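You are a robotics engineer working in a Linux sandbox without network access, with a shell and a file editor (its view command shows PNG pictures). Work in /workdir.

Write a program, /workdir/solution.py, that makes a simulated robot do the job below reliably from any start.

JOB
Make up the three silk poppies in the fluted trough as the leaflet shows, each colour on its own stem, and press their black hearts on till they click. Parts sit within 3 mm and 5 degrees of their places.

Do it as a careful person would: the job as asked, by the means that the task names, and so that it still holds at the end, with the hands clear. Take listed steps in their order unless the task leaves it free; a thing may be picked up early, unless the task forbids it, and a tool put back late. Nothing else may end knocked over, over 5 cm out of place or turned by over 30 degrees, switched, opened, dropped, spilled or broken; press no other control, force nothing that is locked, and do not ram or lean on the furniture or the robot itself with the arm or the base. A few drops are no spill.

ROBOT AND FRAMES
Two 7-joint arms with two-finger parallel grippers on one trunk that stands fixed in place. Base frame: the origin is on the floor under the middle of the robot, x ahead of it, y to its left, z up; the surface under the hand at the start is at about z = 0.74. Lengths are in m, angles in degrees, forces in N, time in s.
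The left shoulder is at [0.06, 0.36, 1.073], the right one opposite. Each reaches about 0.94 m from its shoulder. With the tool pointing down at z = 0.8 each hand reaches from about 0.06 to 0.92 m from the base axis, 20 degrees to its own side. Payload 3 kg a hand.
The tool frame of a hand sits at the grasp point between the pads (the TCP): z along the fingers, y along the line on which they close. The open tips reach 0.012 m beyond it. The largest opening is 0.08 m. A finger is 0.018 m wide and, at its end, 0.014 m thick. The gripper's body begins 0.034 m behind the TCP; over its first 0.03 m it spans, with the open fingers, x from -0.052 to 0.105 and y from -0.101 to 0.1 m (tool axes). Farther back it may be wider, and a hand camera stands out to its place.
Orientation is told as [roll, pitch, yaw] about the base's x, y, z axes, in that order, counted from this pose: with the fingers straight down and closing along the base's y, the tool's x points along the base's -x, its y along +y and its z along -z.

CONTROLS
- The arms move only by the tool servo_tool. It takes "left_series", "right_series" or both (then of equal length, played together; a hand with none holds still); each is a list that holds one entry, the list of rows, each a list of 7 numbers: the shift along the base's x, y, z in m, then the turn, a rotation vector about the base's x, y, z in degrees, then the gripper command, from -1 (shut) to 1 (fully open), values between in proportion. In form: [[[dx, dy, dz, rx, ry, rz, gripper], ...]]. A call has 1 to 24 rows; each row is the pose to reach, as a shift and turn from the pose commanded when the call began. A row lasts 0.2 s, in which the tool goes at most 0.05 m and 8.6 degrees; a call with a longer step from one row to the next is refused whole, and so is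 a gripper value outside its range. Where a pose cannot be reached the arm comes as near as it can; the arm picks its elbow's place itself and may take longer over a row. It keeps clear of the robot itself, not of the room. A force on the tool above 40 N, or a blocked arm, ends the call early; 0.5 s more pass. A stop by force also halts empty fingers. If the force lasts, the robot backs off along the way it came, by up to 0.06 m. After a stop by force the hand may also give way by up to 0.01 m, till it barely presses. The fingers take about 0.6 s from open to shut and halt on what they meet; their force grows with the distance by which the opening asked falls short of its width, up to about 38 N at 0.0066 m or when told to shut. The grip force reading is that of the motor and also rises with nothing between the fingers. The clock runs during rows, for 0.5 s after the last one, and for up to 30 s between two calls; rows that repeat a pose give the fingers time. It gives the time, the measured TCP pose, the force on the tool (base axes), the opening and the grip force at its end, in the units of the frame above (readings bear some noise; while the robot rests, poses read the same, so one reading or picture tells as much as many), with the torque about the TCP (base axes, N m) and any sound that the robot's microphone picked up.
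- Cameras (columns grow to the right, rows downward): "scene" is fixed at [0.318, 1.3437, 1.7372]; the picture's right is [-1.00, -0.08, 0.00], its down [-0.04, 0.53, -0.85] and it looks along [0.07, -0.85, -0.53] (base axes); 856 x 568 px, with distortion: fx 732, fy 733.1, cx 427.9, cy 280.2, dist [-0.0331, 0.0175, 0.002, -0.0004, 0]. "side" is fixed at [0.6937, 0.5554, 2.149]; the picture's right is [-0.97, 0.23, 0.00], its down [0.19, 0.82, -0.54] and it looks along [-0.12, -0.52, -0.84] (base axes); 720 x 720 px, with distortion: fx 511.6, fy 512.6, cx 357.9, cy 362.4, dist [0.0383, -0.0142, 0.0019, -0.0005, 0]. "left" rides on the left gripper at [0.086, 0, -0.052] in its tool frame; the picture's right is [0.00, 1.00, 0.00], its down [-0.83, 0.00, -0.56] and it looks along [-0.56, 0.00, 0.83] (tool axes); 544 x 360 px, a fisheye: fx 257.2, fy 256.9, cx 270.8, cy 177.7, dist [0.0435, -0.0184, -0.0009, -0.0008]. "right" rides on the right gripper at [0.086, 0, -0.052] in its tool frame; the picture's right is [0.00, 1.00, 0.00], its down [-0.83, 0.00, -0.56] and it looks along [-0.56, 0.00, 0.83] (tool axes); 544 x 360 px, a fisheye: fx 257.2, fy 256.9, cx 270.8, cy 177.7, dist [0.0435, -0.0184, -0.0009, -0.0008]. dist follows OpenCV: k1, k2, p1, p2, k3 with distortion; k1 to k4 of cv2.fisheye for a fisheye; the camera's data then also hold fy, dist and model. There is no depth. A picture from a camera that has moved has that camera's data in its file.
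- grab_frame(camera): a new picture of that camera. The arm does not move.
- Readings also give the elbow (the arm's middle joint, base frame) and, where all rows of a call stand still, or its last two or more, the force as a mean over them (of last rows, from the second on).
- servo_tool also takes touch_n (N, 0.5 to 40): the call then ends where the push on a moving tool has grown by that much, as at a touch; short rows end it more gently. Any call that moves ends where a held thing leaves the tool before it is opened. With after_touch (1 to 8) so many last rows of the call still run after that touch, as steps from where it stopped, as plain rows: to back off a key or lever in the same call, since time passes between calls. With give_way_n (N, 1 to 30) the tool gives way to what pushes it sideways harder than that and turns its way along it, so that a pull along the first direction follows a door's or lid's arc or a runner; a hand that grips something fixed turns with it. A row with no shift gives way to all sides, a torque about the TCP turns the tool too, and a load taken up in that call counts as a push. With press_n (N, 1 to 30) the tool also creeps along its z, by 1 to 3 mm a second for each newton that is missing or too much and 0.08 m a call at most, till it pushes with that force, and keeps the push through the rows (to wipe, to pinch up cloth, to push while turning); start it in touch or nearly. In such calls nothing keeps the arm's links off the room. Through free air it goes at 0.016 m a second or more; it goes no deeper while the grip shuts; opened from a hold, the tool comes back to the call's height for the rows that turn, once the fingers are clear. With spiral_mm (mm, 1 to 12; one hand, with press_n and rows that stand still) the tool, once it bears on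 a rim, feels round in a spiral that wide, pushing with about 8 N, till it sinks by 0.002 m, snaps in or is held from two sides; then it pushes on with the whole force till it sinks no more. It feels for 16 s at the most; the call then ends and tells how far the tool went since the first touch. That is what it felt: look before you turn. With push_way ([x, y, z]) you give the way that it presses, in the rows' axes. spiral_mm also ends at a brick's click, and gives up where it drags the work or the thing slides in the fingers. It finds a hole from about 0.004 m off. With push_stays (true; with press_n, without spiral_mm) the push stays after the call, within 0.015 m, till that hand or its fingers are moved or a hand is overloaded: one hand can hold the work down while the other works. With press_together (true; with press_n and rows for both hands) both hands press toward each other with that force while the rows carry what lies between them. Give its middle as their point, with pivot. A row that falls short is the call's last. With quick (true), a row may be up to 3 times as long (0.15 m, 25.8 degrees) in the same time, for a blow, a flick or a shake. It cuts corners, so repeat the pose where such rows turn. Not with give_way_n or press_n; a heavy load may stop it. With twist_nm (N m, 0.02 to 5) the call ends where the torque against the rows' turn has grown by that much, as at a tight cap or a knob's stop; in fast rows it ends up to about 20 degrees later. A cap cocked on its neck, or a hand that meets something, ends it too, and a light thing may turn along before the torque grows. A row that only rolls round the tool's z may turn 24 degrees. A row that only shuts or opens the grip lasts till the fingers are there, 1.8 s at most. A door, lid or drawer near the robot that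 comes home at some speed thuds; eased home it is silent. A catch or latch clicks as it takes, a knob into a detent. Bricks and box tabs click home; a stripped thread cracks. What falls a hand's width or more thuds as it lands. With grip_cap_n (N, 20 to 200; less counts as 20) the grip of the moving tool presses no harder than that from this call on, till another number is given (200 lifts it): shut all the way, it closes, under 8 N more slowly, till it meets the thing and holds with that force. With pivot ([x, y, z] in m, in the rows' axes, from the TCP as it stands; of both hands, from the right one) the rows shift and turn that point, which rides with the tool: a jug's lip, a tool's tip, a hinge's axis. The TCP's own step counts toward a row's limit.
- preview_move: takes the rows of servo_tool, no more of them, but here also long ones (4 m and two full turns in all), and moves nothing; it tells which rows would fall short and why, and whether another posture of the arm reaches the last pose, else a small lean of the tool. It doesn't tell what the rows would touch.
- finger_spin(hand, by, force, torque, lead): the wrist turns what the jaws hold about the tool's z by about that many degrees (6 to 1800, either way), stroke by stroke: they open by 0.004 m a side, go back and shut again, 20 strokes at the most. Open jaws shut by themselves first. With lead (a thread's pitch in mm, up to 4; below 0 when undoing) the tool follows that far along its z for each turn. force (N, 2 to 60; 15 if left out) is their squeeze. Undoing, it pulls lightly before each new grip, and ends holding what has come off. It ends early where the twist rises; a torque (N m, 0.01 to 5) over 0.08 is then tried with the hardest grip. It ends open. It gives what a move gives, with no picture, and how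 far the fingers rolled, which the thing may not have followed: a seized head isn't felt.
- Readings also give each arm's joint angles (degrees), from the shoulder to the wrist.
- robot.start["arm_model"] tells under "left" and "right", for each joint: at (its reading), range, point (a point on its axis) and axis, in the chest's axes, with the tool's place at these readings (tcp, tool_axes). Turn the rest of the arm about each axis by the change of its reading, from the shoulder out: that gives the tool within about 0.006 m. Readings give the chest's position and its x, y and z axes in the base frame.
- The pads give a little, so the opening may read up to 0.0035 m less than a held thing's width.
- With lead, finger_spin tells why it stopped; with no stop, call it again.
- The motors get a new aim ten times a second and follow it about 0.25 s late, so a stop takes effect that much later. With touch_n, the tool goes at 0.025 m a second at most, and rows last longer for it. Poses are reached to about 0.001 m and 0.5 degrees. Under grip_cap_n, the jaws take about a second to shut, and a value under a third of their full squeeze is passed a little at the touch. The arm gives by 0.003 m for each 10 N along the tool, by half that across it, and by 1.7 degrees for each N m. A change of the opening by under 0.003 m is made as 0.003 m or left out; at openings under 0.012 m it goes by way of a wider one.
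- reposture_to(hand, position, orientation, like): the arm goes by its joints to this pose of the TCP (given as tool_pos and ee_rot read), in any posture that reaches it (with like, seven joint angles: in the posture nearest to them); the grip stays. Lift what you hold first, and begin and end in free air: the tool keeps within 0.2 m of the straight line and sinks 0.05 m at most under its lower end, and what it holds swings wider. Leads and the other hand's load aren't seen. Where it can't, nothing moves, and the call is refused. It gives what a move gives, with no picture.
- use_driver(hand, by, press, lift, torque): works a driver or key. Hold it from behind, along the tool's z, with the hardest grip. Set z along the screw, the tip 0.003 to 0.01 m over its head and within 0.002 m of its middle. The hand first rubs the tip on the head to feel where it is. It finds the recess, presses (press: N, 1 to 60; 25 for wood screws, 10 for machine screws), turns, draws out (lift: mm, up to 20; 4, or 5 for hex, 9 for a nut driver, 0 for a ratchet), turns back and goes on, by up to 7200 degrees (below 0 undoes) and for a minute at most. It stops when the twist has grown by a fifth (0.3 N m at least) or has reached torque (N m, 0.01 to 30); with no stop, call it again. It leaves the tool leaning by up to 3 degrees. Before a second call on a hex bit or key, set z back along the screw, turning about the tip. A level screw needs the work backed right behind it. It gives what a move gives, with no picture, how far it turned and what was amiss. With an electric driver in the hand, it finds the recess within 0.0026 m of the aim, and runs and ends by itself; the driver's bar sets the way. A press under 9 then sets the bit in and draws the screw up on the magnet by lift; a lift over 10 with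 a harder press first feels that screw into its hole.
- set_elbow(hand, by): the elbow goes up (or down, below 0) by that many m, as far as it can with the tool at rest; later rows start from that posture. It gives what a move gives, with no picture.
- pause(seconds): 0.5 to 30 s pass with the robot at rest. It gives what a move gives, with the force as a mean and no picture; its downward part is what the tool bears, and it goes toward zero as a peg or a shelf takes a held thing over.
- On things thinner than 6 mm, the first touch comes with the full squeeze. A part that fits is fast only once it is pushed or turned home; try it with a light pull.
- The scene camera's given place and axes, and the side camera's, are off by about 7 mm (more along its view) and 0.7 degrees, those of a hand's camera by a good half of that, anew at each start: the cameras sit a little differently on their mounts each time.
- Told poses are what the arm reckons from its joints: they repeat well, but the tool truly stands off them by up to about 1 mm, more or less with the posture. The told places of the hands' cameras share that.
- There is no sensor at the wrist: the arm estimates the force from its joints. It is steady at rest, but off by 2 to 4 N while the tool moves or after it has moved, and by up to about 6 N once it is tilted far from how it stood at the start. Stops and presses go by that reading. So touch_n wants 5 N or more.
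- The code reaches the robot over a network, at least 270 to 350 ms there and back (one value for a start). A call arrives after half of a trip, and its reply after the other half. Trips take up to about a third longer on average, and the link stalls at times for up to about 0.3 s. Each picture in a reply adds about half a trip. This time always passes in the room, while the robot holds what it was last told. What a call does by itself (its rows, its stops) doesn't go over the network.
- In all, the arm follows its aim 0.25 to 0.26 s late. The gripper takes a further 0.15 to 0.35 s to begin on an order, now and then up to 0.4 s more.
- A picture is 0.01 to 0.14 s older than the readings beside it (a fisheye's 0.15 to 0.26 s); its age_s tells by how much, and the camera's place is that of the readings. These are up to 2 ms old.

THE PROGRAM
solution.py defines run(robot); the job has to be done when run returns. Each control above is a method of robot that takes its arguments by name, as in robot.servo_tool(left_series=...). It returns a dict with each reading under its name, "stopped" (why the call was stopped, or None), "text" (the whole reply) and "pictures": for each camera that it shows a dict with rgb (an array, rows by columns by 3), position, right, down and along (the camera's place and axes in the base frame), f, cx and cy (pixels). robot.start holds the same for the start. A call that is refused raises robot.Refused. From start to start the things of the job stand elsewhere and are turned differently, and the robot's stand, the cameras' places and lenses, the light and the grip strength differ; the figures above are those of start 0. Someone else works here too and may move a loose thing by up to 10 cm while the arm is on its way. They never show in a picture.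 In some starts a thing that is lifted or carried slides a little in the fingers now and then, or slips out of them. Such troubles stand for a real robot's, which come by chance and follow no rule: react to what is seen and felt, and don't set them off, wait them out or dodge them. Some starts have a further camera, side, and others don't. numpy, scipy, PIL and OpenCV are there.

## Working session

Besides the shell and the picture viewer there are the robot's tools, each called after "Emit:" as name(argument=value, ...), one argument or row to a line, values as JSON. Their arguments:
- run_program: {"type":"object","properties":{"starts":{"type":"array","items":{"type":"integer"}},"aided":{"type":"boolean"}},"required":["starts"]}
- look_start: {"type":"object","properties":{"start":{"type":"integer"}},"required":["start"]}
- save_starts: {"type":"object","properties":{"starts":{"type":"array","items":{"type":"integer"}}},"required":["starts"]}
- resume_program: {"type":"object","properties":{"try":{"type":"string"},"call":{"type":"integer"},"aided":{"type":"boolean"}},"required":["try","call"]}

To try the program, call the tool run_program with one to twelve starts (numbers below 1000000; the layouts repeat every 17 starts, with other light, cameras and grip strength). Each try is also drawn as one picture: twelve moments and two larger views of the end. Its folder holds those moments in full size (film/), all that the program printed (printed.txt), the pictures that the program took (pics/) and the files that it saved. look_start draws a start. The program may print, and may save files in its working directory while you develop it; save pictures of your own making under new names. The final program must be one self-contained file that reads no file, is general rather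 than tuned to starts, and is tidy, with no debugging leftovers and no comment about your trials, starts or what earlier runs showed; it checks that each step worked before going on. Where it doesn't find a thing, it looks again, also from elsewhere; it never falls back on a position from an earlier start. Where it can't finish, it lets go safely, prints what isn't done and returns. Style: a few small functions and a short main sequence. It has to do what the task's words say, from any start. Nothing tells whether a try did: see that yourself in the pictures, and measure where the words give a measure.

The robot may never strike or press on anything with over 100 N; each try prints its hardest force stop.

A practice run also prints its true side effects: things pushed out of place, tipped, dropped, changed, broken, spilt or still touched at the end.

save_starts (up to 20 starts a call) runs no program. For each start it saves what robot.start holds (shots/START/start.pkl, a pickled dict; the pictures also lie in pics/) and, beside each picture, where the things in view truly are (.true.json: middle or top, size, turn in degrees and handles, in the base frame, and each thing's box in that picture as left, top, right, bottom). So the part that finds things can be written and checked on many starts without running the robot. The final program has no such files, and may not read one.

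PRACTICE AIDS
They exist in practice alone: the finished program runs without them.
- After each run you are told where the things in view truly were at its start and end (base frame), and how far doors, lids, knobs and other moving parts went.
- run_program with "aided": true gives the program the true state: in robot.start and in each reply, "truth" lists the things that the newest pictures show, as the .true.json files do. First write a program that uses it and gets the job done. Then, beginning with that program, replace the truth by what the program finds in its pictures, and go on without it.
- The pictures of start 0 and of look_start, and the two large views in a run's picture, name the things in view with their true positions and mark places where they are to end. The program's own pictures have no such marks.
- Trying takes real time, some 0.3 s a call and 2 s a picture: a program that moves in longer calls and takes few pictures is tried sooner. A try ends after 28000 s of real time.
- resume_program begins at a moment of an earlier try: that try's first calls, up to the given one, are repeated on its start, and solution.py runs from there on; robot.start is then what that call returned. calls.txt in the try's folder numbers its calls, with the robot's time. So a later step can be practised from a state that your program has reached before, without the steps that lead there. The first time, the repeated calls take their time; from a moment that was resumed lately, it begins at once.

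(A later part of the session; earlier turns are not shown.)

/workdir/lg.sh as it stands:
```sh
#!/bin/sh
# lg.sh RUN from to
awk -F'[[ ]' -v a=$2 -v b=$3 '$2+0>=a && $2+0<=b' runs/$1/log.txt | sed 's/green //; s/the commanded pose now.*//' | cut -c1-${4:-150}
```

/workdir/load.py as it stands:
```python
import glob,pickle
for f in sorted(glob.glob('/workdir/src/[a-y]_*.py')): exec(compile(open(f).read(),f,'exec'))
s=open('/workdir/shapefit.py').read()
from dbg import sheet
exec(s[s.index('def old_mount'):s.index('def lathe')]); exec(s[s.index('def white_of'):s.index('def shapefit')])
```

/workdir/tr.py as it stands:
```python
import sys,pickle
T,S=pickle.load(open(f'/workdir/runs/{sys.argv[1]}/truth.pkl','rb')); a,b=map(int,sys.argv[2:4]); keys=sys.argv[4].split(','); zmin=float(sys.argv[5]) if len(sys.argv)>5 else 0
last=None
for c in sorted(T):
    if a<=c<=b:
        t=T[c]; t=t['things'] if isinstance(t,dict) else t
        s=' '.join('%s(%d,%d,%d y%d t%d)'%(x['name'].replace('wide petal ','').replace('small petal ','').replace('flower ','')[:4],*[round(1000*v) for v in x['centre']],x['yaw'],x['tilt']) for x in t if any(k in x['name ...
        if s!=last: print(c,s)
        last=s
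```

Emit:
run_program(
  starts=[340,342,343,344,345,346,347,348,349,350,353,354],
  aided=true,
)

```text
start 340: the program ran to its end; ended at 2051 s after 1167 calls; force stops 0; side effects: none; picture: runs/041_start340/film.png
truly, at the start (base frame, m): fluted trough middle [0.754, -0.054, 0.767], turned -71.0 degrees; short stem middle [0.86, 0.198, 0.812], turned -90.0 degrees; leaf pair middle [0.802, 0.16, 0.748], turned -65.0 degrees; flower calyx middle [0.645, 0.033, 0.744], turned -36.0 degrees; wide petal ring middle [0.875, -0.28, 0.748], turned -72.0 degrees; small petal cup middle [0.784, -0.439, 0.751], turned -49.0 degrees; long stem middle [0.86, 0.299, 0.842], turned -90.0 degrees; leaf pair middle [0.784, 0.252, 0.748], turned -49.0 degrees; flower calyx middle [0.642, 0.237, 0.744], turned -45.0 degrees; wide petal ring middle [0.774, -0.328, 0.748], turned -58.0 degrees; small petal cup middle [0.626, -0.242, 0.751], turned -56.0 degrees; medium stem middle [0.86, 0.247, 0.827], turned -90.0 degrees; leaf pair middle [0.851, 0.37, 0.748], turned 28.0 degrees; flower calyx middle [0.686, 0.237, 0.744], turned -30.0 degrees; wide petal ring middle [0.882, -0.156, 0.748], turned -39.0 degrees; small petal cup middle [0.582, -0.315, 0.751], turned -9.0 degrees
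truly, at the end (base frame, m): fluted trough middle [0.754, -0.053, 0.767], turned -71.0 degrees; short stem middle [0.726, 0.027, 0.826], turned -84.0 degrees; leaf pair middle [0.726, 0.028, 0.83], turned -44.0 degrees; flower calyx middle [0.726, 0.027, 0.871], turned -75.0 degrees; wide petal ring middle [0.726, 0.027, 0.884], turned -143.0 degrees; small petal cup middle [0.726, 0.027, 0.892], turned -107.0 degrees; long stem middle [0.754, -0.053, 0.856], turned -115.0 degrees; leaf pair middle [0.781, -0.133, 0.842], turned -48.0 degrees; flower calyx middle [0.782, -0.133, 0.901], turned -89.0 degrees; wide petal ring middle [0.754, -0.053, 0.944], turned -70.0 degrees; small petal cup middle [0.754, -0.053, 0.952], turned -35.0 degrees; medium stem middle [0.782, -0.133, 0.841], turned 165.0 degrees; leaf pair middle [0.754, -0.053, 0.854], turned -45.0 degrees; flower calyx middle [0.754, -0.053, 0.931], turned -41.0 degrees; wide petal ring middle [0.782, -0.133, 0.914], turned -72.0 degrees; small petal cup middle [0.782, -0.133, 0.922], turned 37.0 degrees
[276] the leaves of the cream poppy: the green leaves does not go in
[425] the leaves of the cream poppy: the green leaves does not go in
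[474] the leaves of the red poppy: the green leaves is not where it was
[666] the ring of the blue poppy: the trough was in the way and has been slid aside
[696] the ring of the blue poppy: the right hand has no clear way
[697] the ring of the blue poppy: the right hand has no clear way
JUDGE b:-2-1+0 d0 c:+1+1+0 d0 r:+2+0+0 d0
calls 1167 sim 2050.5 real 2734 me lo sh le leX leX leX _ leX leX leX _ le leX le(-1.2,0) ca ca T21 ca SLIDE _ ri ri ri cu cu cu he he he SLIDE L1 CLICK L1 L6 CLICK L1 L1 CLICK L1 L0 L1 L1

start 342: the program ran to its end; ended at 1651 s after 925 calls; force stops 0; side effects: none; picture: runs/041_start342/film.png
truly, at the start (base frame, m): fluted trough middle [0.777, -0.034, 0.767], turned -91.0 degrees; short stem middle [0.86, 0.198, 0.812], turned -90.0 degrees; leaf pair middle [0.8, 0.159, 0.748], turned -62.0 degrees; flower calyx middle [0.709, 0.18, 0.744], turned -92.0 degrees; wide petal ring middle [0.84, -0.313, 0.748], turned -72.0 degrees; small petal cup middle [0.672, -0.437, 0.751], turned -42.0 degrees; long stem middle [0.86, 0.299, 0.842], turned -90.0 degrees; leaf pair middle [0.745, 0.275, 0.748], turned -5.0 degrees; flower calyx middle [0.589, 0.167, 0.744], turned -13.0 degrees; wide petal ring middle [0.785, -0.446, 0.748], turned -54.0 degrees; small petal cup middle [0.622, -0.138, 0.751], turned -49.0 degrees; medium stem middle [0.86, 0.247, 0.827], turned -90.0 degrees; leaf pair middle [0.873, 0.38, 0.748], turned -3.0 degrees; flower calyx middle [0.811, 0.26, 0.744], turned -11.0 degrees; wide petal ring middle [0.77, -0.206, 0.748], turned -11.0 degrees; small petal cup middle [0.666, -0.284, 0.751], turned 6.0 degrees
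truly, at the end (base frame, m): fluted trough middle [0.776, -0.034, 0.767], turned -91.0 degrees; short stem middle [0.778, 0.051, 0.826], turned -101.0 degrees; leaf pair middle [0.776, -0.034, 0.854], turned -67.0 degrees; flower calyx middle [0.776, -0.034, 0.931], turned -115.0 degrees; wide petal ring middle [0.778, 0.051, 0.884], turned 57.0 degrees; small petal cup middle [0.778, 0.051, 0.892], turned 147.0 degrees; long stem middle [0.776, -0.034, 0.856], turned -109.0 degrees; leaf pair middle [0.774, -0.119, 0.842], turned -66.0 degrees; flower calyx middle [0.774, -0.119, 0.901], turned -44.0 degrees; wide petal ring middle [0.776, -0.034, 0.944], turned 53.0 degrees; small petal cup middle [0.776, -0.034, 0.952], turned -53.0 degrees; medium stem middle [0.775, -0.119, 0.841], turned 166.0 degrees; leaf pair middle [0.779, 0.051, 0.83], turned -67.0 degrees; flower calyx middle [0.778, 0.051, 0.871], turned 139.0 degrees; wide petal ring middle [0.775, -0.119, 0.914], turned -22.0 degrees; small petal cup middle [0.775, -0.119, 0.922], turned 85.0 degrees
[187] the leaves of the red poppy: the green leaves is not where it was
[344] the calyx of the red poppy: the left arm stopped: stopped in row 8 (left hand): the held thing left the tool; the commanded pose is now the measured o
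[681] turning the cup of the red poppy: the fingers did not close on the red cup
[703] turning the cup of the red poppy: the fingers did not close on the red cup
[703] Not done: turning the cup of the red poppy.
JUDGE b:+0-3-4 d0 c:-1+0+2 d0 r:-1+4-14 d1
calls 925 sim 1649.9 real 2347 me lo sh le _ le leX le(-1.2,0) ca ca(-1.2,0) E0 ca ri ri _ ri cu T-4 cu cu(1.2,0) he he he L2 CLICK L2 L2 CLICK L2 L0 CLICK L1 P-22 L1 P-7 L1 L1 L1 L1

start 343: the program ran to its end; ended at 1718 s after 962 calls; force stops 0; side effects: none; picture: runs/041_start343/film.png
truly, at the start (base frame, m): fluted trough middle [0.731, -0.046, 0.767], turned -102.0 degrees; short stem middle [0.86, 0.198, 0.812], turned -90.0 degrees; leaf pair middle [0.76, 0.159, 0.748], turned -63.0 degrees; flower calyx middle [0.673, 0.182, 0.744], turned -81.0 degrees; wide petal ring middle [0.822, -0.33, 0.748], turned -73.0 degrees; small petal cup middle [0.611, -0.379, 0.751], turned -54.0 degrees; long stem middle [0.86, 0.299, 0.842], turned -90.0 degrees; leaf pair middle [0.754, 0.245, 0.748], turned -14.0 degrees; flower calyx middle [0.628, 0.179, 0.744], turned 0.0 degrees; wide petal ring middle [0.84, -0.448, 0.748], turned -62.0 degrees; small petal cup middle [0.608, -0.112, 0.751], turned -4.0 degrees; medium stem middle [0.86, 0.247, 0.827], turned -90.0 degrees; leaf pair middle [0.657, 0.348, 0.748], turned 5.0 degrees; flower calyx middle [0.773, 0.302, 0.744], turned -15.0 degrees; wide petal ring middle [0.78, -0.239, 0.748], turned -34.0 degrees; small petal cup middle [0.659, -0.304, 0.751], turned 34.0 degrees
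truly, at the end (base frame, m): fluted trough middle [0.731, -0.046, 0.767], turned -102.0 degrees; short stem middle [0.748, 0.037, 0.826], turned -122.0 degrees; leaf pair middle [0.749, 0.037, 0.83], turned -76.0 degrees; flower calyx middle [0.748, 0.037, 0.871], turned 160.0 degrees; wide petal ring middle [0.748, 0.037, 0.884], turned -172.0 degrees; small petal cup middle [0.748, 0.036, 0.892], turned -138.0 degrees; long stem middle [0.731, -0.046, 0.856], turned -112.0 degrees; leaf pair middle [0.732, -0.046, 0.854], turned -78.0 degrees; flower calyx middle [0.731, -0.046, 0.931], turned 6.0 degrees; wide petal ring middle [0.731, -0.046, 0.944], turned -30.0 degrees; small petal cup middle [0.731, -0.046, 0.952], turned 7.0 degrees; medium stem middle [0.714, -0.13, 0.841], turned 170.0 degrees; leaf pair middle [0.715, -0.13, 0.842], turned -74.0 degrees; flower calyx middle [0.715, -0.13, 0.901], turned -82.0 degrees; wide petal ring middle [0.715, -0.13, 0.914], turned -30.0 degrees; small petal cup middle [0.714, -0.13, 0.922], turned 79.0 degrees
JUDGE b:+3+0+1 d1 c:-1+0+1 d0 r:+1+2+0 d1
calls 962 sim 1717.5 real 2303 me lo sh leX leX le(-0.6,-1) leX le(1.2,0) leX le(-1.2,0) T4 ca T6 ca T3 ca ri ri ri cu cu cu he he he L0 CLICK L3 CLICK L4 CLICK L1 L9 CLICK L1 L1 CLICK L1 L1 P3 L1 L1 L1

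start 344: the program ran to its end; ended at 1495 s after 924 calls; force stops 0; side effects: none; picture: runs/041_start344/film.png
truly, at the start (base frame, m): fluted trough middle [0.767, -0.054, 0.767], turned -68.0 degrees; short stem middle [0.86, 0.198, 0.812], turned -90.0 degrees; leaf pair middle [0.781, 0.148, 0.748], turned -86.0 degrees; flower calyx middle [0.694, 0.153, 0.744], turned -97.0 degrees; wide petal ring middle [0.854, -0.303, 0.748], turned -90.0 degrees; small petal cup middle [0.676, -0.389, 0.751], turned -99.0 degrees; long stem middle [0.86, 0.299, 0.842], turned -90.0 degrees; leaf pair middle [0.798, 0.226, 0.748], turned -30.0 degrees; flower calyx middle [0.822, 0.103, 0.744], turned -9.0 degrees; wide petal ring middle [0.879, -0.433, 0.748], turned -61.0 degrees; small petal cup middle [0.626, -0.226, 0.751], turned -38.0 degrees; medium stem middle [0.86, 0.247, 0.827], turned -90.0 degrees; leaf pair middle [0.726, 0.377, 0.748], turned 4.0 degrees; flower calyx middle [0.8, 0.278, 0.744], turned -5.0 degrees; wide petal ring middle [0.759, -0.27, 0.748], turned -10.0 degrees; small petal cup middle [0.592, -0.326, 0.751], turned 14.0 degrees
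truly, at the end (base frame, m): fluted trough middle [0.767, -0.054, 0.767], turned -68.0 degrees; short stem middle [0.735, 0.024, 0.826], turned -107.0 degrees; leaf pair middle [0.768, -0.054, 0.854], turned -43.0 degrees; flower calyx middle [0.799, -0.133, 0.901], turned -28.0 degrees; wide petal ring middle [0.736, 0.024, 0.884], turned 147.0 degrees; small petal cup middle [0.735, 0.024, 0.892], turned -175.0 degrees; long stem middle [0.767, -0.054, 0.856], turned -120.0 degrees; leaf pair middle [0.735, 0.024, 0.83], turned -43.0 degrees; flower calyx middle [0.735, 0.024, 0.871], turned 41.0 degrees; wide petal ring middle [0.767, -0.054, 0.944], turned -68.0 degrees; small petal cup middle [0.767, -0.054, 0.952], turned -32.0 degrees; medium stem middle [0.799, -0.133, 0.841], turned 167.0 degrees; leaf pair middle [0.799, -0.133, 0.842], turned -43.0 degrees; flower calyx middle [0.767, -0.054, 0.931], turned -32.0 degrees; wide petal ring middle [0.799, -0.133, 0.914], turned -67.0 degrees; small petal cup middle [0.799, -0.132, 0.922], turned 113.0 degrees
JUDGE b:+0+1+1 d1 c:+0+0+0 d0 r:+0-1+1 d1
calls 924 sim 1493.9 real 2080 me loX loX loX loX loX loX loX lo(2.4,0) sh le leX le(-1.2,0) leX le T-2 ca T-3 ca ca ri riX ri ri(1.2,0) cu cu cu he he he(-1.2,0) L1 CLICK L1 L0 CLICK L1 L0 CLICK L1 L0 L1 L1

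start 345: the program ran to its end; ended at 1930 s after 1058 calls; force stops 0; side effects: none; picture: runs/041_start345/film.png
truly, at the start (base frame, m): fluted trough middle [0.721, -0.039, 0.767], turned -87.0 degrees; short stem middle [0.86, 0.198, 0.812], turned -90.0 degrees; leaf pair middle [0.808, 0.081, 0.748], turned -69.0 degrees; flower calyx middle [0.655, 0.184, 0.744], turned -92.0 degrees; wide petal ring middle [0.815, -0.313, 0.748], turned -75.0 degrees; small petal cup middle [0.692, -0.405, 0.751], turned -89.0 degrees; long stem middle [0.86, 0.299, 0.842], turned -90.0 degrees; leaf pair middle [0.785, 0.22, 0.748], turned -17.0 degrees; flower calyx middle [0.569, 0.168, 0.744], turned -19.0 degrees; wide petal ring middle [0.853, -0.422, 0.748], turned -19.0 degrees; small petal cup middle [0.584, -0.208, 0.751], turned -48.0 degrees; medium stem middle [0.86, 0.247, 0.827], turned -90.0 degrees; leaf pair middle [0.785, 0.352, 0.748], turned 25.0 degrees; flower calyx middle [0.648, 0.274, 0.744], turned -30.0 degrees; wide petal ring middle [0.874, -0.193, 0.748], turned 27.0 degrees; small petal cup middle [0.699, -0.346, 0.751], turned -15.0 degrees
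truly, at the end (base frame, m): fluted trough middle [0.716, -0.042, 0.767], turned -87.0 degrees; short stem middle [0.712, 0.043, 0.826], turned -110.0 degrees; leaf pair middle [0.711, 0.043, 0.83], turned -62.0 degrees; flower calyx middle [0.72, -0.127, 0.901], turned -109.0 degrees; wide petal ring middle [0.711, 0.043, 0.884], turned 128.0 degrees; small petal cup middle [0.712, 0.043, 0.892], turned -124.0 degrees; long stem middle [0.716, -0.042, 0.856], turned -121.0 degrees; leaf pair middle [0.721, -0.126, 0.842], turned -64.0 degrees; flower calyx middle [0.716, -0.042, 0.931], turned -35.0 degrees; wide petal ring middle [0.716, -0.042, 0.944], turned 55.0 degrees; small petal cup middle [0.716, -0.042, 0.952], turned -51.0 degrees; medium stem middle [0.72, -0.126, 0.841], turned 166.0 degrees; leaf pair middle [0.716, -0.041, 0.854], turned -65.0 degrees; flower calyx middle [0.711, 0.043, 0.871], turned -89.0 degrees; wide petal ring middle [0.72, -0.127, 0.914], turned 57.0 degrees; small petal cup middle [0.72, -0.127, 0.922], turned -50.0 degrees
[174] the leaves of the red poppy: the trough was in the way and has been slid aside
[327] the leaves of the red poppy: the green leaves does not go in
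[490] the ring of the blue poppy: the trough was in the way and has been slid aside
JUDGE b:-2+0+1 d0 c:-3-2+0 d0 r:+0-1-1 d0
calls 1058 sim 1929.1 real 2655 me lo sh le le SLIDE leX leX leX _ le ca T-3 ca ca SLIDE ri ri ri cu cu cu he T4 he he(1.2,0) SLIDE L6 CLICK L3 CLICK L0 P-4 L1 L7 CLICK L0 P3 L5 CLICK L0 L2 CLICK L0 L0 L1 L0

start 346: the program ran to its end; ended at 1612 s after 953 calls; force stops 0; side effects: none; picture: runs/041_start346/film.png
truly, at the start (base frame, m): fluted trough middle [0.782, -0.044, 0.767], turned -91.0 degrees; short stem middle [0.86, 0.198, 0.812], turned -90.0 degrees; leaf pair middle [0.794, 0.134, 0.748], turned -91.0 degrees; flower calyx middle [0.714, 0.056, 0.744], turned -87.0 degrees; wide petal ring middle [0.829, -0.309, 0.748], turned -79.0 degrees; small petal cup middle [0.609, -0.425, 0.751], turned -86.0 degrees; long stem middle [0.86, 0.299, 0.842], turned -90.0 degrees; leaf pair middle [0.804, 0.249, 0.748], turned -64.0 degrees; flower calyx middle [0.715, 0.231, 0.744], turned -60.0 degrees; wide petal ring middle [0.897, -0.43, 0.748], turned -33.0 degrees; small petal cup middle [0.615, -0.184, 0.751], turned -51.0 degrees; medium stem middle [0.86, 0.247, 0.827], turned -90.0 degrees; leaf pair middle [0.787, 0.397, 0.748], turned 4.0 degrees; flower calyx middle [0.594, 0.176, 0.744], turned -10.0 degrees; wide petal ring middle [0.811, -0.212, 0.748], turned -3.0 degrees; small petal cup middle [0.653, -0.262, 0.751], turned -13.0 degrees
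truly, at the end (base frame, m): fluted trough middle [0.782, -0.044, 0.767], turned -91.0 degrees; short stem middle [0.783, 0.042, 0.826], turned -131.0 degrees; leaf pair middle [0.782, -0.043, 0.854], turned -65.0 degrees; flower calyx middle [0.783, 0.042, 0.871], turned -105.0 degrees; wide petal ring middle [0.782, 0.042, 0.884], turned -163.0 degrees; small petal cup middle [0.782, 0.041, 0.892], turned -125.0 degrees; long stem middle [0.782, -0.044, 0.856], turned -122.0 degrees; leaf pair middle [0.783, 0.042, 0.83], turned -65.0 degrees; flower calyx middle [0.782, -0.044, 0.931], turned -66.0 degrees; wide petal ring middle [0.782, -0.044, 0.944], turned 53.0 degrees; small petal cup middle [0.782, -0.044, 0.952], turned -54.0 degrees; medium stem middle [0.781, -0.128, 0.841], turned 165.0 degrees; leaf pair middle [0.781, -0.129, 0.842], turned -66.0 degrees; flower calyx middle [0.781, -0.128, 0.901], turned -29.0 degrees; wide petal ring middle [0.781, -0.128, 0.914], turned -20.0 degrees; small petal cup middle [0.781, -0.128, 0.922], turned 89.0 degrees
JUDGE b:+0-1+0 d1 c:+1+0+1 d0 r:+1+0+2 d1
calls 953 sim 1611.3 real 2130 me lo sh le(-1.2,0) le(-1.2,0) leX le(1.2,0) ca T-2 ca T-4 ca ri ri ri cu cu cu he(1.2,0) he heX he L3 CLICK L2 L0 CLICK L1 P-8 L1 P-6 L4 CLICK L2 P-3 L3 CLICK L1 L3 CLICK L3 CLICK L1 L0 L0 L1

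start 347: the program ran to its end; ended at 1482 s after 806 calls; force stops 0; side effects: none; picture: runs/041_start347/film.png
truly, at the start (base frame, m): fluted trough middle [0.742, -0.038, 0.767], turned -111.0 degrees; short stem middle [0.86, 0.198, 0.812], turned -90.0 degrees; leaf pair middle [0.783, 0.144, 0.748], turned -83.0 degrees; flower calyx middle [0.613, 0.05, 0.744], turned -59.0 degrees; wide petal ring middle [0.872, -0.288, 0.748], turned -55.0 degrees; small petal cup middle [0.722, -0.438, 0.751], turned -86.0 degrees; long stem middle [0.86, 0.299, 0.842], turned -90.0 degrees; leaf pair middle [0.761, 0.216, 0.748], turned 0.0 degrees; flower calyx middle [0.693, 0.157, 0.744], turned -48.0 degrees; wide petal ring middle [0.756, -0.318, 0.748], turned -48.0 degrees; small petal cup middle [0.662, -0.232, 0.751], turned -29.0 degrees; medium stem middle [0.86, 0.247, 0.827], turned -90.0 degrees; leaf pair middle [0.734, 0.396, 0.748], turned 18.0 degrees; flower calyx middle [0.747, 0.31, 0.744], turned 21.0 degrees; wide petal ring middle [0.779, -0.227, 0.748], turned -3.0 degrees; small petal cup middle [0.574, -0.331, 0.751], turned 6.0 degrees
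truly, at the end (base frame, m): fluted trough middle [0.742, -0.038, 0.767], turned -111.0 degrees; short stem middle [0.771, 0.041, 0.826], turned -132.0 degrees; leaf pair middle [0.742, -0.038, 0.854], turned -85.0 degrees; flower calyx middle [0.742, -0.038, 0.931], turned -57.0 degrees; wide petal ring middle [0.771, 0.041, 0.884], turned 177.0 degrees; small petal cup middle [0.771, 0.041, 0.892], turned -147.0 degrees; long stem middle [0.742, -0.038, 0.856], turned -118.0 degrees; leaf pair middle [0.771, 0.042, 0.83], turned -87.0 degrees; flower calyx middle [0.771, 0.042, 0.871], turned -89.0 degrees; wide petal ring middle [0.742, -0.038, 0.944], turned 35.0 degrees; small petal cup middle [0.742, -0.038, 0.952], turned -74.0 degrees; medium stem middle [0.711, -0.117, 0.841], turned 166.0 degrees; leaf pair middle [0.711, -0.117, 0.842], turned -86.0 degrees; flower calyx middle [0.711, -0.117, 0.901], turned -50.0 degrees; wide petal ring middle [0.711, -0.117, 0.914], turned -39.0 degrees; small petal cup middle [0.711, -0.117, 0.922], turned 70.0 degrees
JUDGE b:+0+0+1 d1 c:+1+2+1 d0 r:-1+0+0 d2
calls 806 sim 1481.4 real 2108 me lo sh le(-1.2,0) le le(-1.2,0) ca ca T2 ca(-1.2,0) ri ri _ ri cu cu _ cu he he he L1 CLICK L2 L1 CLICK L1 L1 CLICK L1 L1 L1 L1

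start 348: the program ran to its end; ended at 1568 s after 901 calls; force stops 0; side effects: none; picture: runs/041_start348/film.png
truly, at the start (base frame, m): fluted trough middle [0.75, -0.033, 0.767], turned -103.0 degrees; short stem middle [0.86, 0.198, 0.812], turned -90.0 degrees; leaf pair middle [0.765, 0.154, 0.748], turned -70.0 degrees; flower calyx middle [0.582, 0.125, 0.744], turned -60.0 degrees; wide petal ring middle [0.887, -0.284, 0.748], turned -107.0 degrees; small petal cup middle [0.584, -0.434, 0.751], turned -87.0 degrees; long stem middle [0.86, 0.299, 0.842], turned -90.0 degrees; leaf pair middle [0.786, 0.241, 0.748], turned -33.0 degrees; flower calyx middle [0.682, 0.129, 0.744], turned -10.0 degrees; wide petal ring middle [0.867, -0.455, 0.748], turned -25.0 degrees; small petal cup middle [0.596, -0.165, 0.751], turned -7.0 degrees; medium stem middle [0.86, 0.247, 0.827], turned -90.0 degrees; leaf pair middle [0.744, 0.382, 0.748], turned 7.0 degrees; flower calyx middle [0.721, 0.298, 0.744], turned 8.0 degrees; wide petal ring middle [0.778, -0.217, 0.748], turned 11.0 degrees; small petal cup middle [0.8, -0.375, 0.751], turned 37.0 degrees
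truly, at the end (base frame, m): fluted trough middle [0.75, -0.033, 0.767], turned -103.0 degrees; short stem middle [0.77, 0.049, 0.826], turned -121.0 degrees; leaf pair middle [0.771, 0.049, 0.83], turned -80.0 degrees; flower calyx middle [0.731, -0.116, 0.901], turned -107.0 degrees; wide petal ring middle [0.77, 0.049, 0.884], turned -175.0 degrees; small petal cup middle [0.77, 0.048, 0.892], turned -138.0 degrees; long stem middle [0.75, -0.034, 0.856], turned -113.0 degrees; leaf pair middle [0.75, -0.033, 0.854], turned -80.0 degrees; flower calyx middle [0.751, -0.034, 0.931], turned -30.0 degrees; wide petal ring middle [0.751, -0.034, 0.944], turned 38.0 degrees; small petal cup middle [0.751, -0.034, 0.952], turned 3.0 degrees; medium stem middle [0.731, -0.116, 0.841], turned -169.0 degrees; leaf pair middle [0.731, -0.116, 0.842], turned -79.0 degrees; flower calyx middle [0.77, 0.048, 0.871], turned -57.0 degrees; wide petal ring middle [0.731, -0.116, 0.914], turned -29.0 degrees; small petal cup middle [0.731, -0.116, 0.922], turned 79.0 degrees
JUDGE b:-1+2+2 d0 c:-2-3-2 d1 r:-2+0+1 d2
calls 901 sim 1567.8 real 2207 me lo sh le(-1.2,0) le leX leX le(-1.2,0) ca ca T2 ca ri ri _ ri cu(-1.2,0) cu _ cu he heX he(-1.2,0) he L1 CLICK L1 L8 CLICK L1 L1 CLICK L2 P18 L1 L1 L1 L1

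start 349: the program ran to its end; ended at 1612 s after 945 calls; force stops 0; side effects: none; picture: runs/041_start349/film.png
truly, at the start (base frame, m): fluted trough middle [0.713, -0.034, 0.767], turned -102.0 degrees; short stem middle [0.86, 0.198, 0.812], turned -90.0 degrees; leaf pair middle [0.791, 0.153, 0.748], turned -77.0 degrees; flower calyx middle [0.603, 0.04, 0.744], turned -98.0 degrees; wide petal ring middle [0.785, -0.326, 0.748], turned -73.0 degrees; small petal cup middle [0.595, -0.417, 0.751], turned -95.0 degrees; long stem middle [0.86, 0.299, 0.842], turned -90.0 degrees; leaf pair middle [0.748, 0.253, 0.748], turned -49.0 degrees; flower calyx middle [0.744, 0.139, 0.744], turned -63.0 degrees; wide petal ring middle [0.855, -0.457, 0.748], turned -43.0 degrees; small petal cup middle [0.599, -0.208, 0.751], turned -39.0 degrees; medium stem middle [0.86, 0.247, 0.827], turned -90.0 degrees; leaf pair middle [0.671, 0.389, 0.748], turned 2.0 degrees; flower calyx middle [0.671, 0.213, 0.744], turned -27.0 degrees; wide petal ring middle [0.773, -0.217, 0.748], turned -15.0 degrees; small petal cup middle [0.589, -0.337, 0.751], turned -32.0 degrees
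truly, at the end (base frame, m): fluted trough middle [0.713, -0.034, 0.767], turned -102.0 degrees; short stem middle [0.731, 0.05, 0.826], turned -126.0 degrees; leaf pair middle [0.731, 0.05, 0.83], turned -76.0 degrees; flower calyx middle [0.713, -0.034, 0.931], turned -98.0 degrees; wide petal ring middle [0.73, 0.05, 0.884], turned -173.0 degrees; small petal cup middle [0.73, 0.05, 0.892], turned -138.0 degrees; long stem middle [0.713, -0.034, 0.856], turned -116.0 degrees; leaf pair middle [0.695, -0.117, 0.842], turned -76.0 degrees; flower calyx middle [0.73, 0.05, 0.871], turned 2.0 degrees; wide petal ring middle [0.713, -0.034, 0.944], turned 42.0 degrees; small petal cup middle [0.713, -0.034, 0.952], turned -67.0 degrees; medium stem middle [0.695, -0.117, 0.841], turned 166.0 degrees; leaf pair middle [0.713, -0.034, 0.854], turned -79.0 degrees; flower calyx middle [0.695, -0.117, 0.901], turned -84.0 degrees; wide petal ring middle [0.695, -0.117, 0.914], turned -104.0 degrees; small petal cup middle [0.695, -0.116, 0.922], turned 79.0 degrees
[275] the leaves of the cream poppy: the green leaves does not go in
JUDGE b:+1-2+1 d1 c:-2+0-1 d0 r:+1+1+0 d1
calls 945 sim 1610.9 real 2286 me lo sh le leX leX leX _ le(-1.2,0) le(1.2,0) ca ca ca ri ri ri cu cu cu he he he L1 CLICK L1 P-3 L3 CLICK L1 L1 CLICK L1 L1 CLICK L0 L1 L1 L1

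start 350: the program ran to its end; ended at 1664 s after 939 calls; force stops 0; side effects: none; picture: runs/041_start350/film.png
truly, at the start (base frame, m): fluted trough middle [0.751, -0.034, 0.767], turned -101.0 degrees; short stem middle [0.86, 0.198, 0.812], turned -90.0 degrees; leaf pair middle [0.877, 0.026, 0.748], turned -68.0 degrees; flower calyx middle [0.692, 0.12, 0.744], turned -93.0 degrees; wide petal ring middle [0.797, -0.326, 0.748], turned -92.0 degrees; small petal cup middle [0.72, -0.436, 0.751], turned -38.0 degrees; long stem middle [0.86, 0.299, 0.842], turned -90.0 degrees; leaf pair middle [0.768, 0.218, 0.748], turned -19.0 degrees; flower calyx middle [0.607, 0.203, 0.744], turned -22.0 degrees; wide petal ring middle [0.823, -0.43, 0.748], turned -7.0 degrees; small petal cup middle [0.713, -0.262, 0.751], turned -54.0 degrees; medium stem middle [0.86, 0.247, 0.827], turned -90.0 degrees; leaf pair middle [0.829, 0.378, 0.748], turned -2.0 degrees; flower calyx middle [0.747, 0.264, 0.744], turned 14.0 degrees; wide petal ring middle [0.855, -0.224, 0.748], turned 7.0 degrees; small petal cup middle [0.594, -0.286, 0.751], turned 15.0 degrees
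truly, at the end (base frame, m): fluted trough middle [0.747, -0.035, 0.767], turned -101.0 degrees; short stem middle [0.763, 0.049, 0.826], turned -124.0 degrees; leaf pair middle [0.764, 0.049, 0.83], turned -75.0 degrees; flower calyx middle [0.746, -0.035, 0.931], turned -109.0 degrees; wide petal ring middle [0.763, 0.049, 0.884], turned 116.0 degrees; small petal cup middle [0.763, 0.049, 0.892], turned -137.0 degrees; long stem middle [0.747, -0.035, 0.856], turned -116.0 degrees; leaf pair middle [0.73, -0.118, 0.842], turned -77.0 degrees; flower calyx middle [0.763, 0.049, 0.871], turned -45.0 degrees; wide petal ring middle [0.746, -0.035, 0.944], turned 116.0 degrees; small petal cup middle [0.746, -0.035, 0.952], turned 153.0 degrees; medium stem middle [0.73, -0.118, 0.841], turned 171.0 degrees; leaf pair middle [0.747, -0.035, 0.854], turned -76.0 degrees; flower calyx middle [0.73, -0.118, 0.901], turned -48.0 degrees; wide petal ring middle [0.73, -0.118, 0.914], turned -29.0 degrees; small petal cup middle [0.73, -0.118, 0.922], turned 7.0 degrees
[223] the leaves of the red poppy: the trough was in the way and has been slid aside
JUDGE b:-1+0+0 d1 c:+0+1+2 d1 r:+1+1+0 d1
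calls 939 sim 1663.7 real 2296 me lo sh leX le(-1.2,0) leX le SLIDE _ le T30 T30 T20 ca(-1.2,0) T-3 ca ca ri ri ri cu cu cuX cu he(-1.2,0) he(1.2,0) he SLIDE L1 CLICK L2 L1 CLICK L2 L1 CLICK L1 P-3 L0 L1 L1 L2

start 353: the program ran to its end; ended at 1179 s after 603 calls; force stops 0; side effects: none; picture: runs/041_start353/film.png
truly, at the start (base frame, m): fluted trough middle [0.757, -0.04, 0.767], turned -94.0 degrees; short stem middle [0.86, 0.198, 0.812], turned -90.0 degrees; leaf pair middle [0.843, 0.087, 0.748], turned -93.0 degrees; flower calyx middle [0.648, 0.153, 0.744], turned -62.0 degrees; wide petal ring middle [0.798, -0.306, 0.748], turned -85.0 degrees; small petal cup middle [0.714, -0.462, 0.751], turned -108.0 degrees; long stem middle [0.86, 0.299, 0.842], turned -90.0 degrees; leaf pair middle [0.796, 0.186, 0.748], turned -34.0 degrees; flower calyx middle [0.614, 0.223, 0.744], turned -43.0 degrees; wide petal ring middle [0.897, -0.447, 0.748], turned -58.0 degrees; small petal cup middle [0.652, -0.214, 0.751], turned -21.0 degrees; medium stem middle [0.86, 0.247, 0.827], turned -90.0 degrees; leaf pair middle [0.838, 0.369, 0.748], turned 4.0 degrees; flower calyx middle [0.678, 0.258, 0.744], turned -31.0 degrees; wide petal ring middle [0.802, -0.227, 0.748], turned -7.0 degrees; small petal cup middle [0.761, -0.377, 0.751], turned 18.0 degrees
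truly, at the end (base frame, m): fluted trough middle [0.732, -0.078, 0.767], turned -95.0 degrees; short stem middle [0.741, 0.006, 0.826], turned -119.0 degrees; leaf pair middle [0.74, 0.007, 0.83], turned 111.0 degrees; flower calyx middle [0.724, -0.163, 0.901], turned 9.0 degrees; wide petal ring middle [0.824, -0.168, 0.748], turned -85.0 degrees; small petal cup middle [0.714, -0.462, 0.751], turned -108.0 degrees; long stem middle [0.732, -0.078, 0.856], turned -150.0 degrees; leaf pair middle [0.725, -0.163, 0.842], turned -69.0 degrees; flower calyx middle [0.741, 0.007, 0.871], turned -127.0 degrees; wide petal ring middle [0.732, -0.078, 0.944], turned -24.0 degrees; small petal cup middle [0.652, -0.214, 0.751], turned -21.0 degrees; medium stem middle [0.725, -0.163, 0.841], turned 67.0 degrees; leaf pair middle [0.732, -0.078, 0.854], turned 109.0 degrees; flower calyx middle [0.732, -0.078, 0.931], turned -65.0 degrees; wide petal ring middle [0.725, -0.162, 0.914], turned -96.0 degrees; small petal cup middle [0.761, -0.377, 0.751], turned 18.0 degrees
[220] the leaves of the red poppy: the trough was in the way and has been slid aside
[420] the ring of the blue poppy: the trough was in the way and has been slid aside
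[502] the ring of the red poppy: the right arm stopped: stopped in row 8 (right hand): the held thing left the tool; the commanded pose is now the measured 
[504] the ring of the red poppy: the red ring has left the fingers
[519] the ring of the red poppy: the right hand has no room where it should go
[533] the ring of the red poppy: the right hand has no room where it should go
[546] the ring of the red poppy: the right hand has no room where it should go
[559] the ring of the red poppy: the right hand has no room where it should go
[573] the ring of the red poppy: the right hand has no room where it should go
[586] the ring of the red poppy: the right hand has no room where it should go
[599] the ring of the red poppy: the right hand has no room where it should go
[599] Not done: the ring of the red poppy.
[599] Not done: the steps that come after it.
JUDGE b:+1-1? c:-1-1? r:+1??
calls 603 sim 1178.3 real 1693 me lo sh leX le leX le(-1.2,0) SLIDE le T-30 T-30 T-28 ca T-20 ca ca SLIDE ri ri

start 354: the program ran to its end; ended at 1606 s after 932 calls; force stops 0; side effects: none; picture: runs/041_start354/film.png
truly, at the start (base frame, m): fluted trough middle [0.727, -0.051, 0.767], turned -102.0 degrees; short stem middle [0.86, 0.198, 0.812], turned -90.0 degrees; leaf pair middle [0.862, 0.083, 0.748], turned -40.0 degrees; flower calyx middle [0.604, 0.075, 0.744], turned -36.0 degrees; wide petal ring middle [0.767, -0.321, 0.748], turned -65.0 degrees; small petal cup middle [0.572, -0.418, 0.751], turned -70.0 degrees; long stem middle [0.86, 0.299, 0.842], turned -90.0 degrees; leaf pair middle [0.744, 0.205, 0.748], turned -48.0 degrees; flower calyx middle [0.787, 0.108, 0.744], turned -30.0 degrees; wide petal ring middle [0.749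, -0.447, 0.748], turned 0.0 degrees; small petal cup middle [0.604, -0.194, 0.751], turned -16.0 degrees; medium stem middle [0.86, 0.247, 0.827], turned -90.0 degrees; leaf pair middle [0.779, 0.283, 0.748], turned 3.0 degrees; flower calyx middle [0.682, 0.304, 0.744], turned -5.0 degrees; wide petal ring middle [0.856, -0.151, 0.748], turned -7.0 degrees; small petal cup middle [0.78, -0.218, 0.751], turned -2.0 degrees
truly, at the end (base frame, m): fluted trough middle [0.723, -0.052, 0.767], turned -100.0 degrees; short stem middle [0.737, 0.032, 0.826], turned -120.0 degrees; leaf pair middle [0.737, 0.032, 0.83], turned -74.0 degrees; flower calyx middle [0.723, -0.053, 0.931], turned -9.0 degrees; wide petal ring middle [0.737, 0.031, 0.884], turned -172.0 degrees; small petal cup middle [0.737, 0.031, 0.892], turned -137.0 degrees; long stem middle [0.723, -0.052, 0.856], turned -115.0 degrees; leaf pair middle [0.723, -0.053, 0.854], turned -75.0 degrees; flower calyx middle [0.737, 0.031, 0.871], turned 23.0 degrees; wide petal ring middle [0.723, -0.053, 0.944], turned 44.0 degrees; small petal cup middle [0.723, -0.053, 0.952], turned 8.0 degrees; medium stem middle [0.708, -0.136, 0.841], turned 167.0 degrees; leaf pair middle [0.708, -0.136, 0.842], turned -76.0 degrees; flower calyx middle [0.708, -0.136, 0.901], turned -70.0 degrees; wide petal ring middle [0.708, -0.136, 0.914], turned -29.0 degrees; small petal cup middle [0.708, -0.136, 0.922], turned -64.0 degrees
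[404] the ring of the blue poppy: the trough was in the way and has been slid aside
[426] the ring of the blue poppy: the trough was in the way and has been slid aside
JUDGE b:-1-1+0 d0 c:+0+0+0 d1 r:+1+0-1 d1
calls 932 sim 1605.6 real 2263 me lo sh leX le(-1.2,0) leX le(0.6,-1) leX le ca ca T4 ca SLIDE SLIDE ri ri ri cu cuX cu(2.4,0) cu he he he SLIDE L2 CLICK L1 L0 CLICK L0 L1 CLICK L1 L1 L1 L1
```

```bash
cd /workdir; ./lg.sh 041_start342 600 706 170
```

```text
[600 1120s]    lag 4.6 F [0.2, 0.1, 5.2]
[603 1124s]    lag 0.9 F [0.3, -1.0, 0.6]
[604 1125s]   PECK red cup (1.2, 0)
[610 1134s]   SEAT red cup dz -3.0 share 0.52 True yaw err -0.3
[614 1139s]   SEAT blue cup dz -3.3 share 0.50 True yaw err 2.1
[614 1139s] PICK black heart right [625.9, 49.1, 739.8] y1.3 l0.0 h37 t15 room 24 score 30.0
[620 1165s]   locate black heart 3 [628.1, 49.2, 739.8] y1.3 l0.0 d [2.3, 0.1, 0.0] share 0.86
[624 1170s]   grip black heart 1 [0.1, -0.1, -27.1] rot[-0.1, -0.0, -36.1] d [0.0, -0.1, -0.1] share 0.96 gap 13.4 sag -0.3
[625 1172s]  DROP [774.1, -120.0, 919.5] y0.6 l0.0 h37 t15 room 23
[631 1180s]   grip black heart 3 [0.1, -0.1, -27.1] rot[-0.1, -0.0, -36.1] d [0.0, 0.0, -0.0] share 0.95 gap 13.4 sag -0.3
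[631 1180s]   locate deep tip for heart 3 [775.1, -120.0, 923.2] y0.0 l0.0 d [1.0, 0.0, -0.8] share 0.51
[633 1183s]   grip black heart 4 [0.0, -0.1, -27.1] rot[-0.2, 0.2, -36.1] d [0.0, -0.0, -0.0] share 0.78 gap 13.4 sag -0.3
[633 1183s]   locate deep tip for heart 4 [775.0, -120.0, 923.3] y0.0 l0.0 d [0.9, -0.0, -0.7] share 0.42
[635 1186s]    lag 0.2 F [-0.3, -0.2, 2.8]
[635 1186s]   PECK black heart (0, 0)
[641 1193s]   SEAT black heart dz 2.5 share 0.82 True yaw err 0.0
[645 1197s]   SEAT cream cup dz -2.4 share 0.44 True yaw err 1.4
[645 1197s] PICK black heart left [583.6, 216.7, 739.8] y0.1 l0.0 h-60 t15 room 23 score 28.2
[652 1223s]   locate black heart 3 [586.0, 216.3, 740.3] y0.1 l0.0 d [2.4, -0.4, 0.5] share 0.80
[656 1228s]   grip black heart 1 [-0.6, -0.0, -26.5] rot[-0.1, -0.0, 60.2] d [0.0, 0.0, 0.3] share 0.58 gap 13.4 sag 0.9
[657 1230s]  DROP [775.3, -34.9, 949.5] y32.6 l0.0 h-28 t15 room 24
[663 1238s]   grip black heart 3 [-0.5, -0.0, -26.5] rot[-0.1, -0.2, 60.2] d [0.0, -0.0, 0.0] share 0.94 gap 13.4 sag 0.6
[663 1238s]   locate deep tip for heart 3 [775.8, -34.4, 954.6] y0.0 l0.0 d [0.5, 0.5, 0.6] share 0.46
[665 1240s]   grip black heart 4 [-0.6, -0.0, -26.5] rot[-0.1, 0.0, 60.2] d [0.0, 0.0, -0.0] share 0.79 gap 13.4 sag 0.6
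[665 1240s]   locate deep tip for heart 4 [775.8, -34.3, 954.6] y0.0 l0.0 d [0.5, 0.6, 0.6] share 0.41
[667 1244s]    lag 0.4 F [-0.6, 1.8, 3.0]
[667 1244s]   PECK black heart (0, 0)
[673 1252s]   SEAT black heart dz 3.5 share 0.80 True yaw err 0.0
[677 1256s]   SEAT red cup dz -2.5 share 0.41 True yaw err 3.5
[681 1270s] PRINT turning the cup of the red poppy: the fingers did not close on the red cup
[695 1291s] SURVEY trough [773.1, -35.4, 740.0] y-91.4 l0.0 | black heart [568.8, 251.9, 740.0] y-0.1 l0.0
[699 1300s]   SEAT red cup dz -2.2 share 0.51 True yaw err 4.5
[703 1314s] PRINT turning the cup of the red poppy: the fingers did not close on the red cup
[703 1314s] PRINT Not done: turning the cup of the red poppy.
[703 1314s] PICK black heart left [568.8, 251.9, 740.0] y-0.1 l0.0 h-12 t15 room 24 score 30.1
```

```bash
cd /workdir && ./lg.sh 041_start353 485 535 420; python3 tr.py 041_start353 485 520 ring
```

```text
[489 949s]   SEAT cream ring dz 0.3 share 0.83 True yaw err -0.0
[489 949s] PICK red ring right [795.5, -305.5, 739.5] y59.7 l0.0 h96 t20 room 19 score 20.7
[494 971s]    elbow right
[496 974s]   locate red ring 3 [799.1, -305.4, 741.4] y-85.2 l0.0 d [3.5, 0.1, 1.8] share 0.79
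[500 980s]   grip red ring 1 [0.1, -0.1, -16.2] rot[-0.3, -0.0, 179.5] d [-0.0, -0.0, -0.8] share 0.67 gap 53.9 sag 0.9
[501 982s]  DROP [739.9, 5.1, 878.0] y120.5 l0.0 h-59 t20 room 14
[502 985s]    ! stopped in row 8 (right hand): the held thing left the tool; the commanded pose is now the measured one ['heard: thud'] [-1.2, -1.2, 0.3] [-3.3, -0.4, -0.3]
[502 985s] PRINT the ring of the red poppy: the right arm stopped: stopped in row 8 (right hand): the held thing left the tool; the commanded pose is now the measured one
[504 990s] PRINT the ring of the red poppy: the red ring has left the fingers
[519 1010s] SURVEY trough [730.0, -80.9, 740.0] y-95.5 l0.0 | red ring [821.1, -168.6, 739.7] y59.0 l0.0 A0; blue cup [758.2, -376.3, 739.2] y17.1 l0.0; cream cup [650.5, -212.8, 740.0] y50.7 l0.0; red cup [712.5, -461.2, 739.1] y36.9 l0.0; black heart [676.2, 355.0, 739.6] y-0.1 l0.0; black heart [684.3, 120.8, 739.8] y0.3 l0.0; black heart [573.2, 162.3, 739.5] y0.0 l0.0
[519 1010s] PRINT the ring of the red poppy: the right hand has no room where it should go
[533 1036s] SURVEY trough [730.0, -80.9, 740.0] y-95.5 l0.0 | red ring [837.2, -180.8, 740.1] y2.3 l0.0 A1; blue cup [758.3, -375.9, 739.0] y19.4 l0.0; cream cup [650.9, -212.7, 739.5] y52.2 l0.0; red cup [712.5, -460.9, 739.2] y36.8 l0.0; black heart [676.9, 354.4, 739.4] y-1.2 l0.0; black heart [572.7, 161.6, 740.1] y0.1 l0.0; black heart [684.0, 121.2, 739.8] y0.3 l0.0
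[533 1036s] PRINT the ring of the red poppy: the right hand has no room where it should go
487 ring(798,-306,748 y-85 t0) ring(732,-78,944 y-24 t0) ring(725,-162,914 y-96 t0)
500 ring(799,-306,748 y-85 t0) ring(732,-78,944 y-24 t0) ring(725,-162,914 y-96 t0)
508 ring(824,-168,748 y-85 t0) ring(732,-78,944 y-24 t0) ring(725,-162,914 y-96 t0)
```

```bash
cd /workdir && sed -n '677,683p;700,704p' runs/041_start342/calls.txt | cut -c1-420; python3 tr.py 041_start342 595 925 cup 0.88 | cut -c1-200; ls runs/041_start342/film
```

```text
677 1256.8 s grab_frame
678 1261.8 s servo_tool
679 1262.8 s servo_tool
680 1264.5 s servo_tool
681 1270.5 s servo_tool
682 1272.1 s servo_tool
683 1273.7 s servo_tool
700 1305.5 s servo_tool
701 1306.5 s servo_tool
702 1308.1 s servo_tool
703 1314.1 s servo_tool
704 1328.4 s servo_tool
596 cup(754,24,941 y-55 t0) cup(776,-34,952 y-54 t0) cup(775,-119,922 y89 t0)
598 cup(777,51,913 y-55 t0) cup(776,-34,952 y-54 t0) cup(775,-119,922 y89 t0)
608 cup(779,51,892 y-55 t0) cup(776,-34,952 y-54 t0) cup(775,-119,922 y89 t0)
639 cup(779,51,892 y-55 t0) cup(776,-34,952 y-54 t0) cup(777,-118,922 y89 t1)
671 cup(779,51,892 y-55 t0) cup(776,-34,952 y-54 t0) cup(775,-119,922 y89 t0)
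685 cup(777,50,892 y-51 t1) cup(776,-34,952 y-54 t0) cup(775,-119,922 y89 t0)
705 cup(778,50,892 y148 t0) cup(777,-34,952 y-53 t0) cup(775,-119,922 y85 t0)
728 cup(779,50,892 y148 t0) cup(776,-34,952 y-53 t0) cup(775,-119,922 y85 t0)
760 cup(779,50,892 y148 t0) cup(776,-34,952 y-53 t0) cup(774,-118,922 y85 t0)
799 cup(779,50,892 y148 t0) cup(776,-34,952 y-53 t0) cup(775,-119,922 y85 t0)
838 cup(779,51,892 y147 t0) cup(776,-34,952 y-53 t0) cup(775,-119,922 y85 t0)
856 cup(778,50,892 y147 t0) cup(776,-34,952 y-53 t0) cup(775,-119,922 y85 t0)
874 cup(778,51,892 y147 t0) cup(776,-34,952 y-53 t0) cup(775,-119,922 y85 t0)
00_0s.png
01_67s.png
02_105s.png
03_173s.png
04_265s.png
05_417s.png
06_579s.png
07_839s.png
08_986s.png
09_1223s.png
10_1434s.png
11_1651s.png
```

```bash
cd /workdir && sed -n '618,626p' runs/041_start342/calls.txt | cut -c1-100; ls runs/041_start342; python3 vf.py 041_start342 list | awk '$2>=608 && $2<=700' | grep check_seat | awk '{print $1,$2,$4,$NF}' | tr '\n' ';'
```

```text
618 1163.9 s grab_frame
619 1165.3 s servo_tool
620 1165.7 s grab_frame
621 1167.0 s servo_tool
622 1168.8 s servo_tool
623 1170.4 s servo_tool
624 1170.8 s grab_frame
625 1172.3 s servo_tool
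626 1176.5 s servo_tool
calls.txt
film
film.png
fits.pkl
log.txt
pics
printed.txt
solution.py
truth.pkl
278 610 cup 0.52;279 610 cup 0.32;280 610 cup 0.49;281 610 cup 0.34;282 610 cup 0.34;283 614 cup 0.5;284 614 cup 0.33;285 614 cup 0.5;286 614 cup 0.31;287 614 cup 0.26;298 641 crown 0.82;299 645 cup 0.44;300 645 cup 0.41;301 645 cup 0.43;302 645 cup 0.39;303 645 cup 0.4;314 673 crown 0.8;315 677 cup 0.36;316 677 cup 0.2;317 677 cup 0.41;318 677 cup 0.27;319 677 cup 0.21;320 699 cup 0.47;321 699 cup 0.26;322 699 cup 0.28;323 699 cup 0.51;324 699 cup 0.29;
```

```bash
cd /workdir && COLS=4 SZ=330 python3 vf.py 041_start342 278 317 323 299
```

```text
(no output)
```

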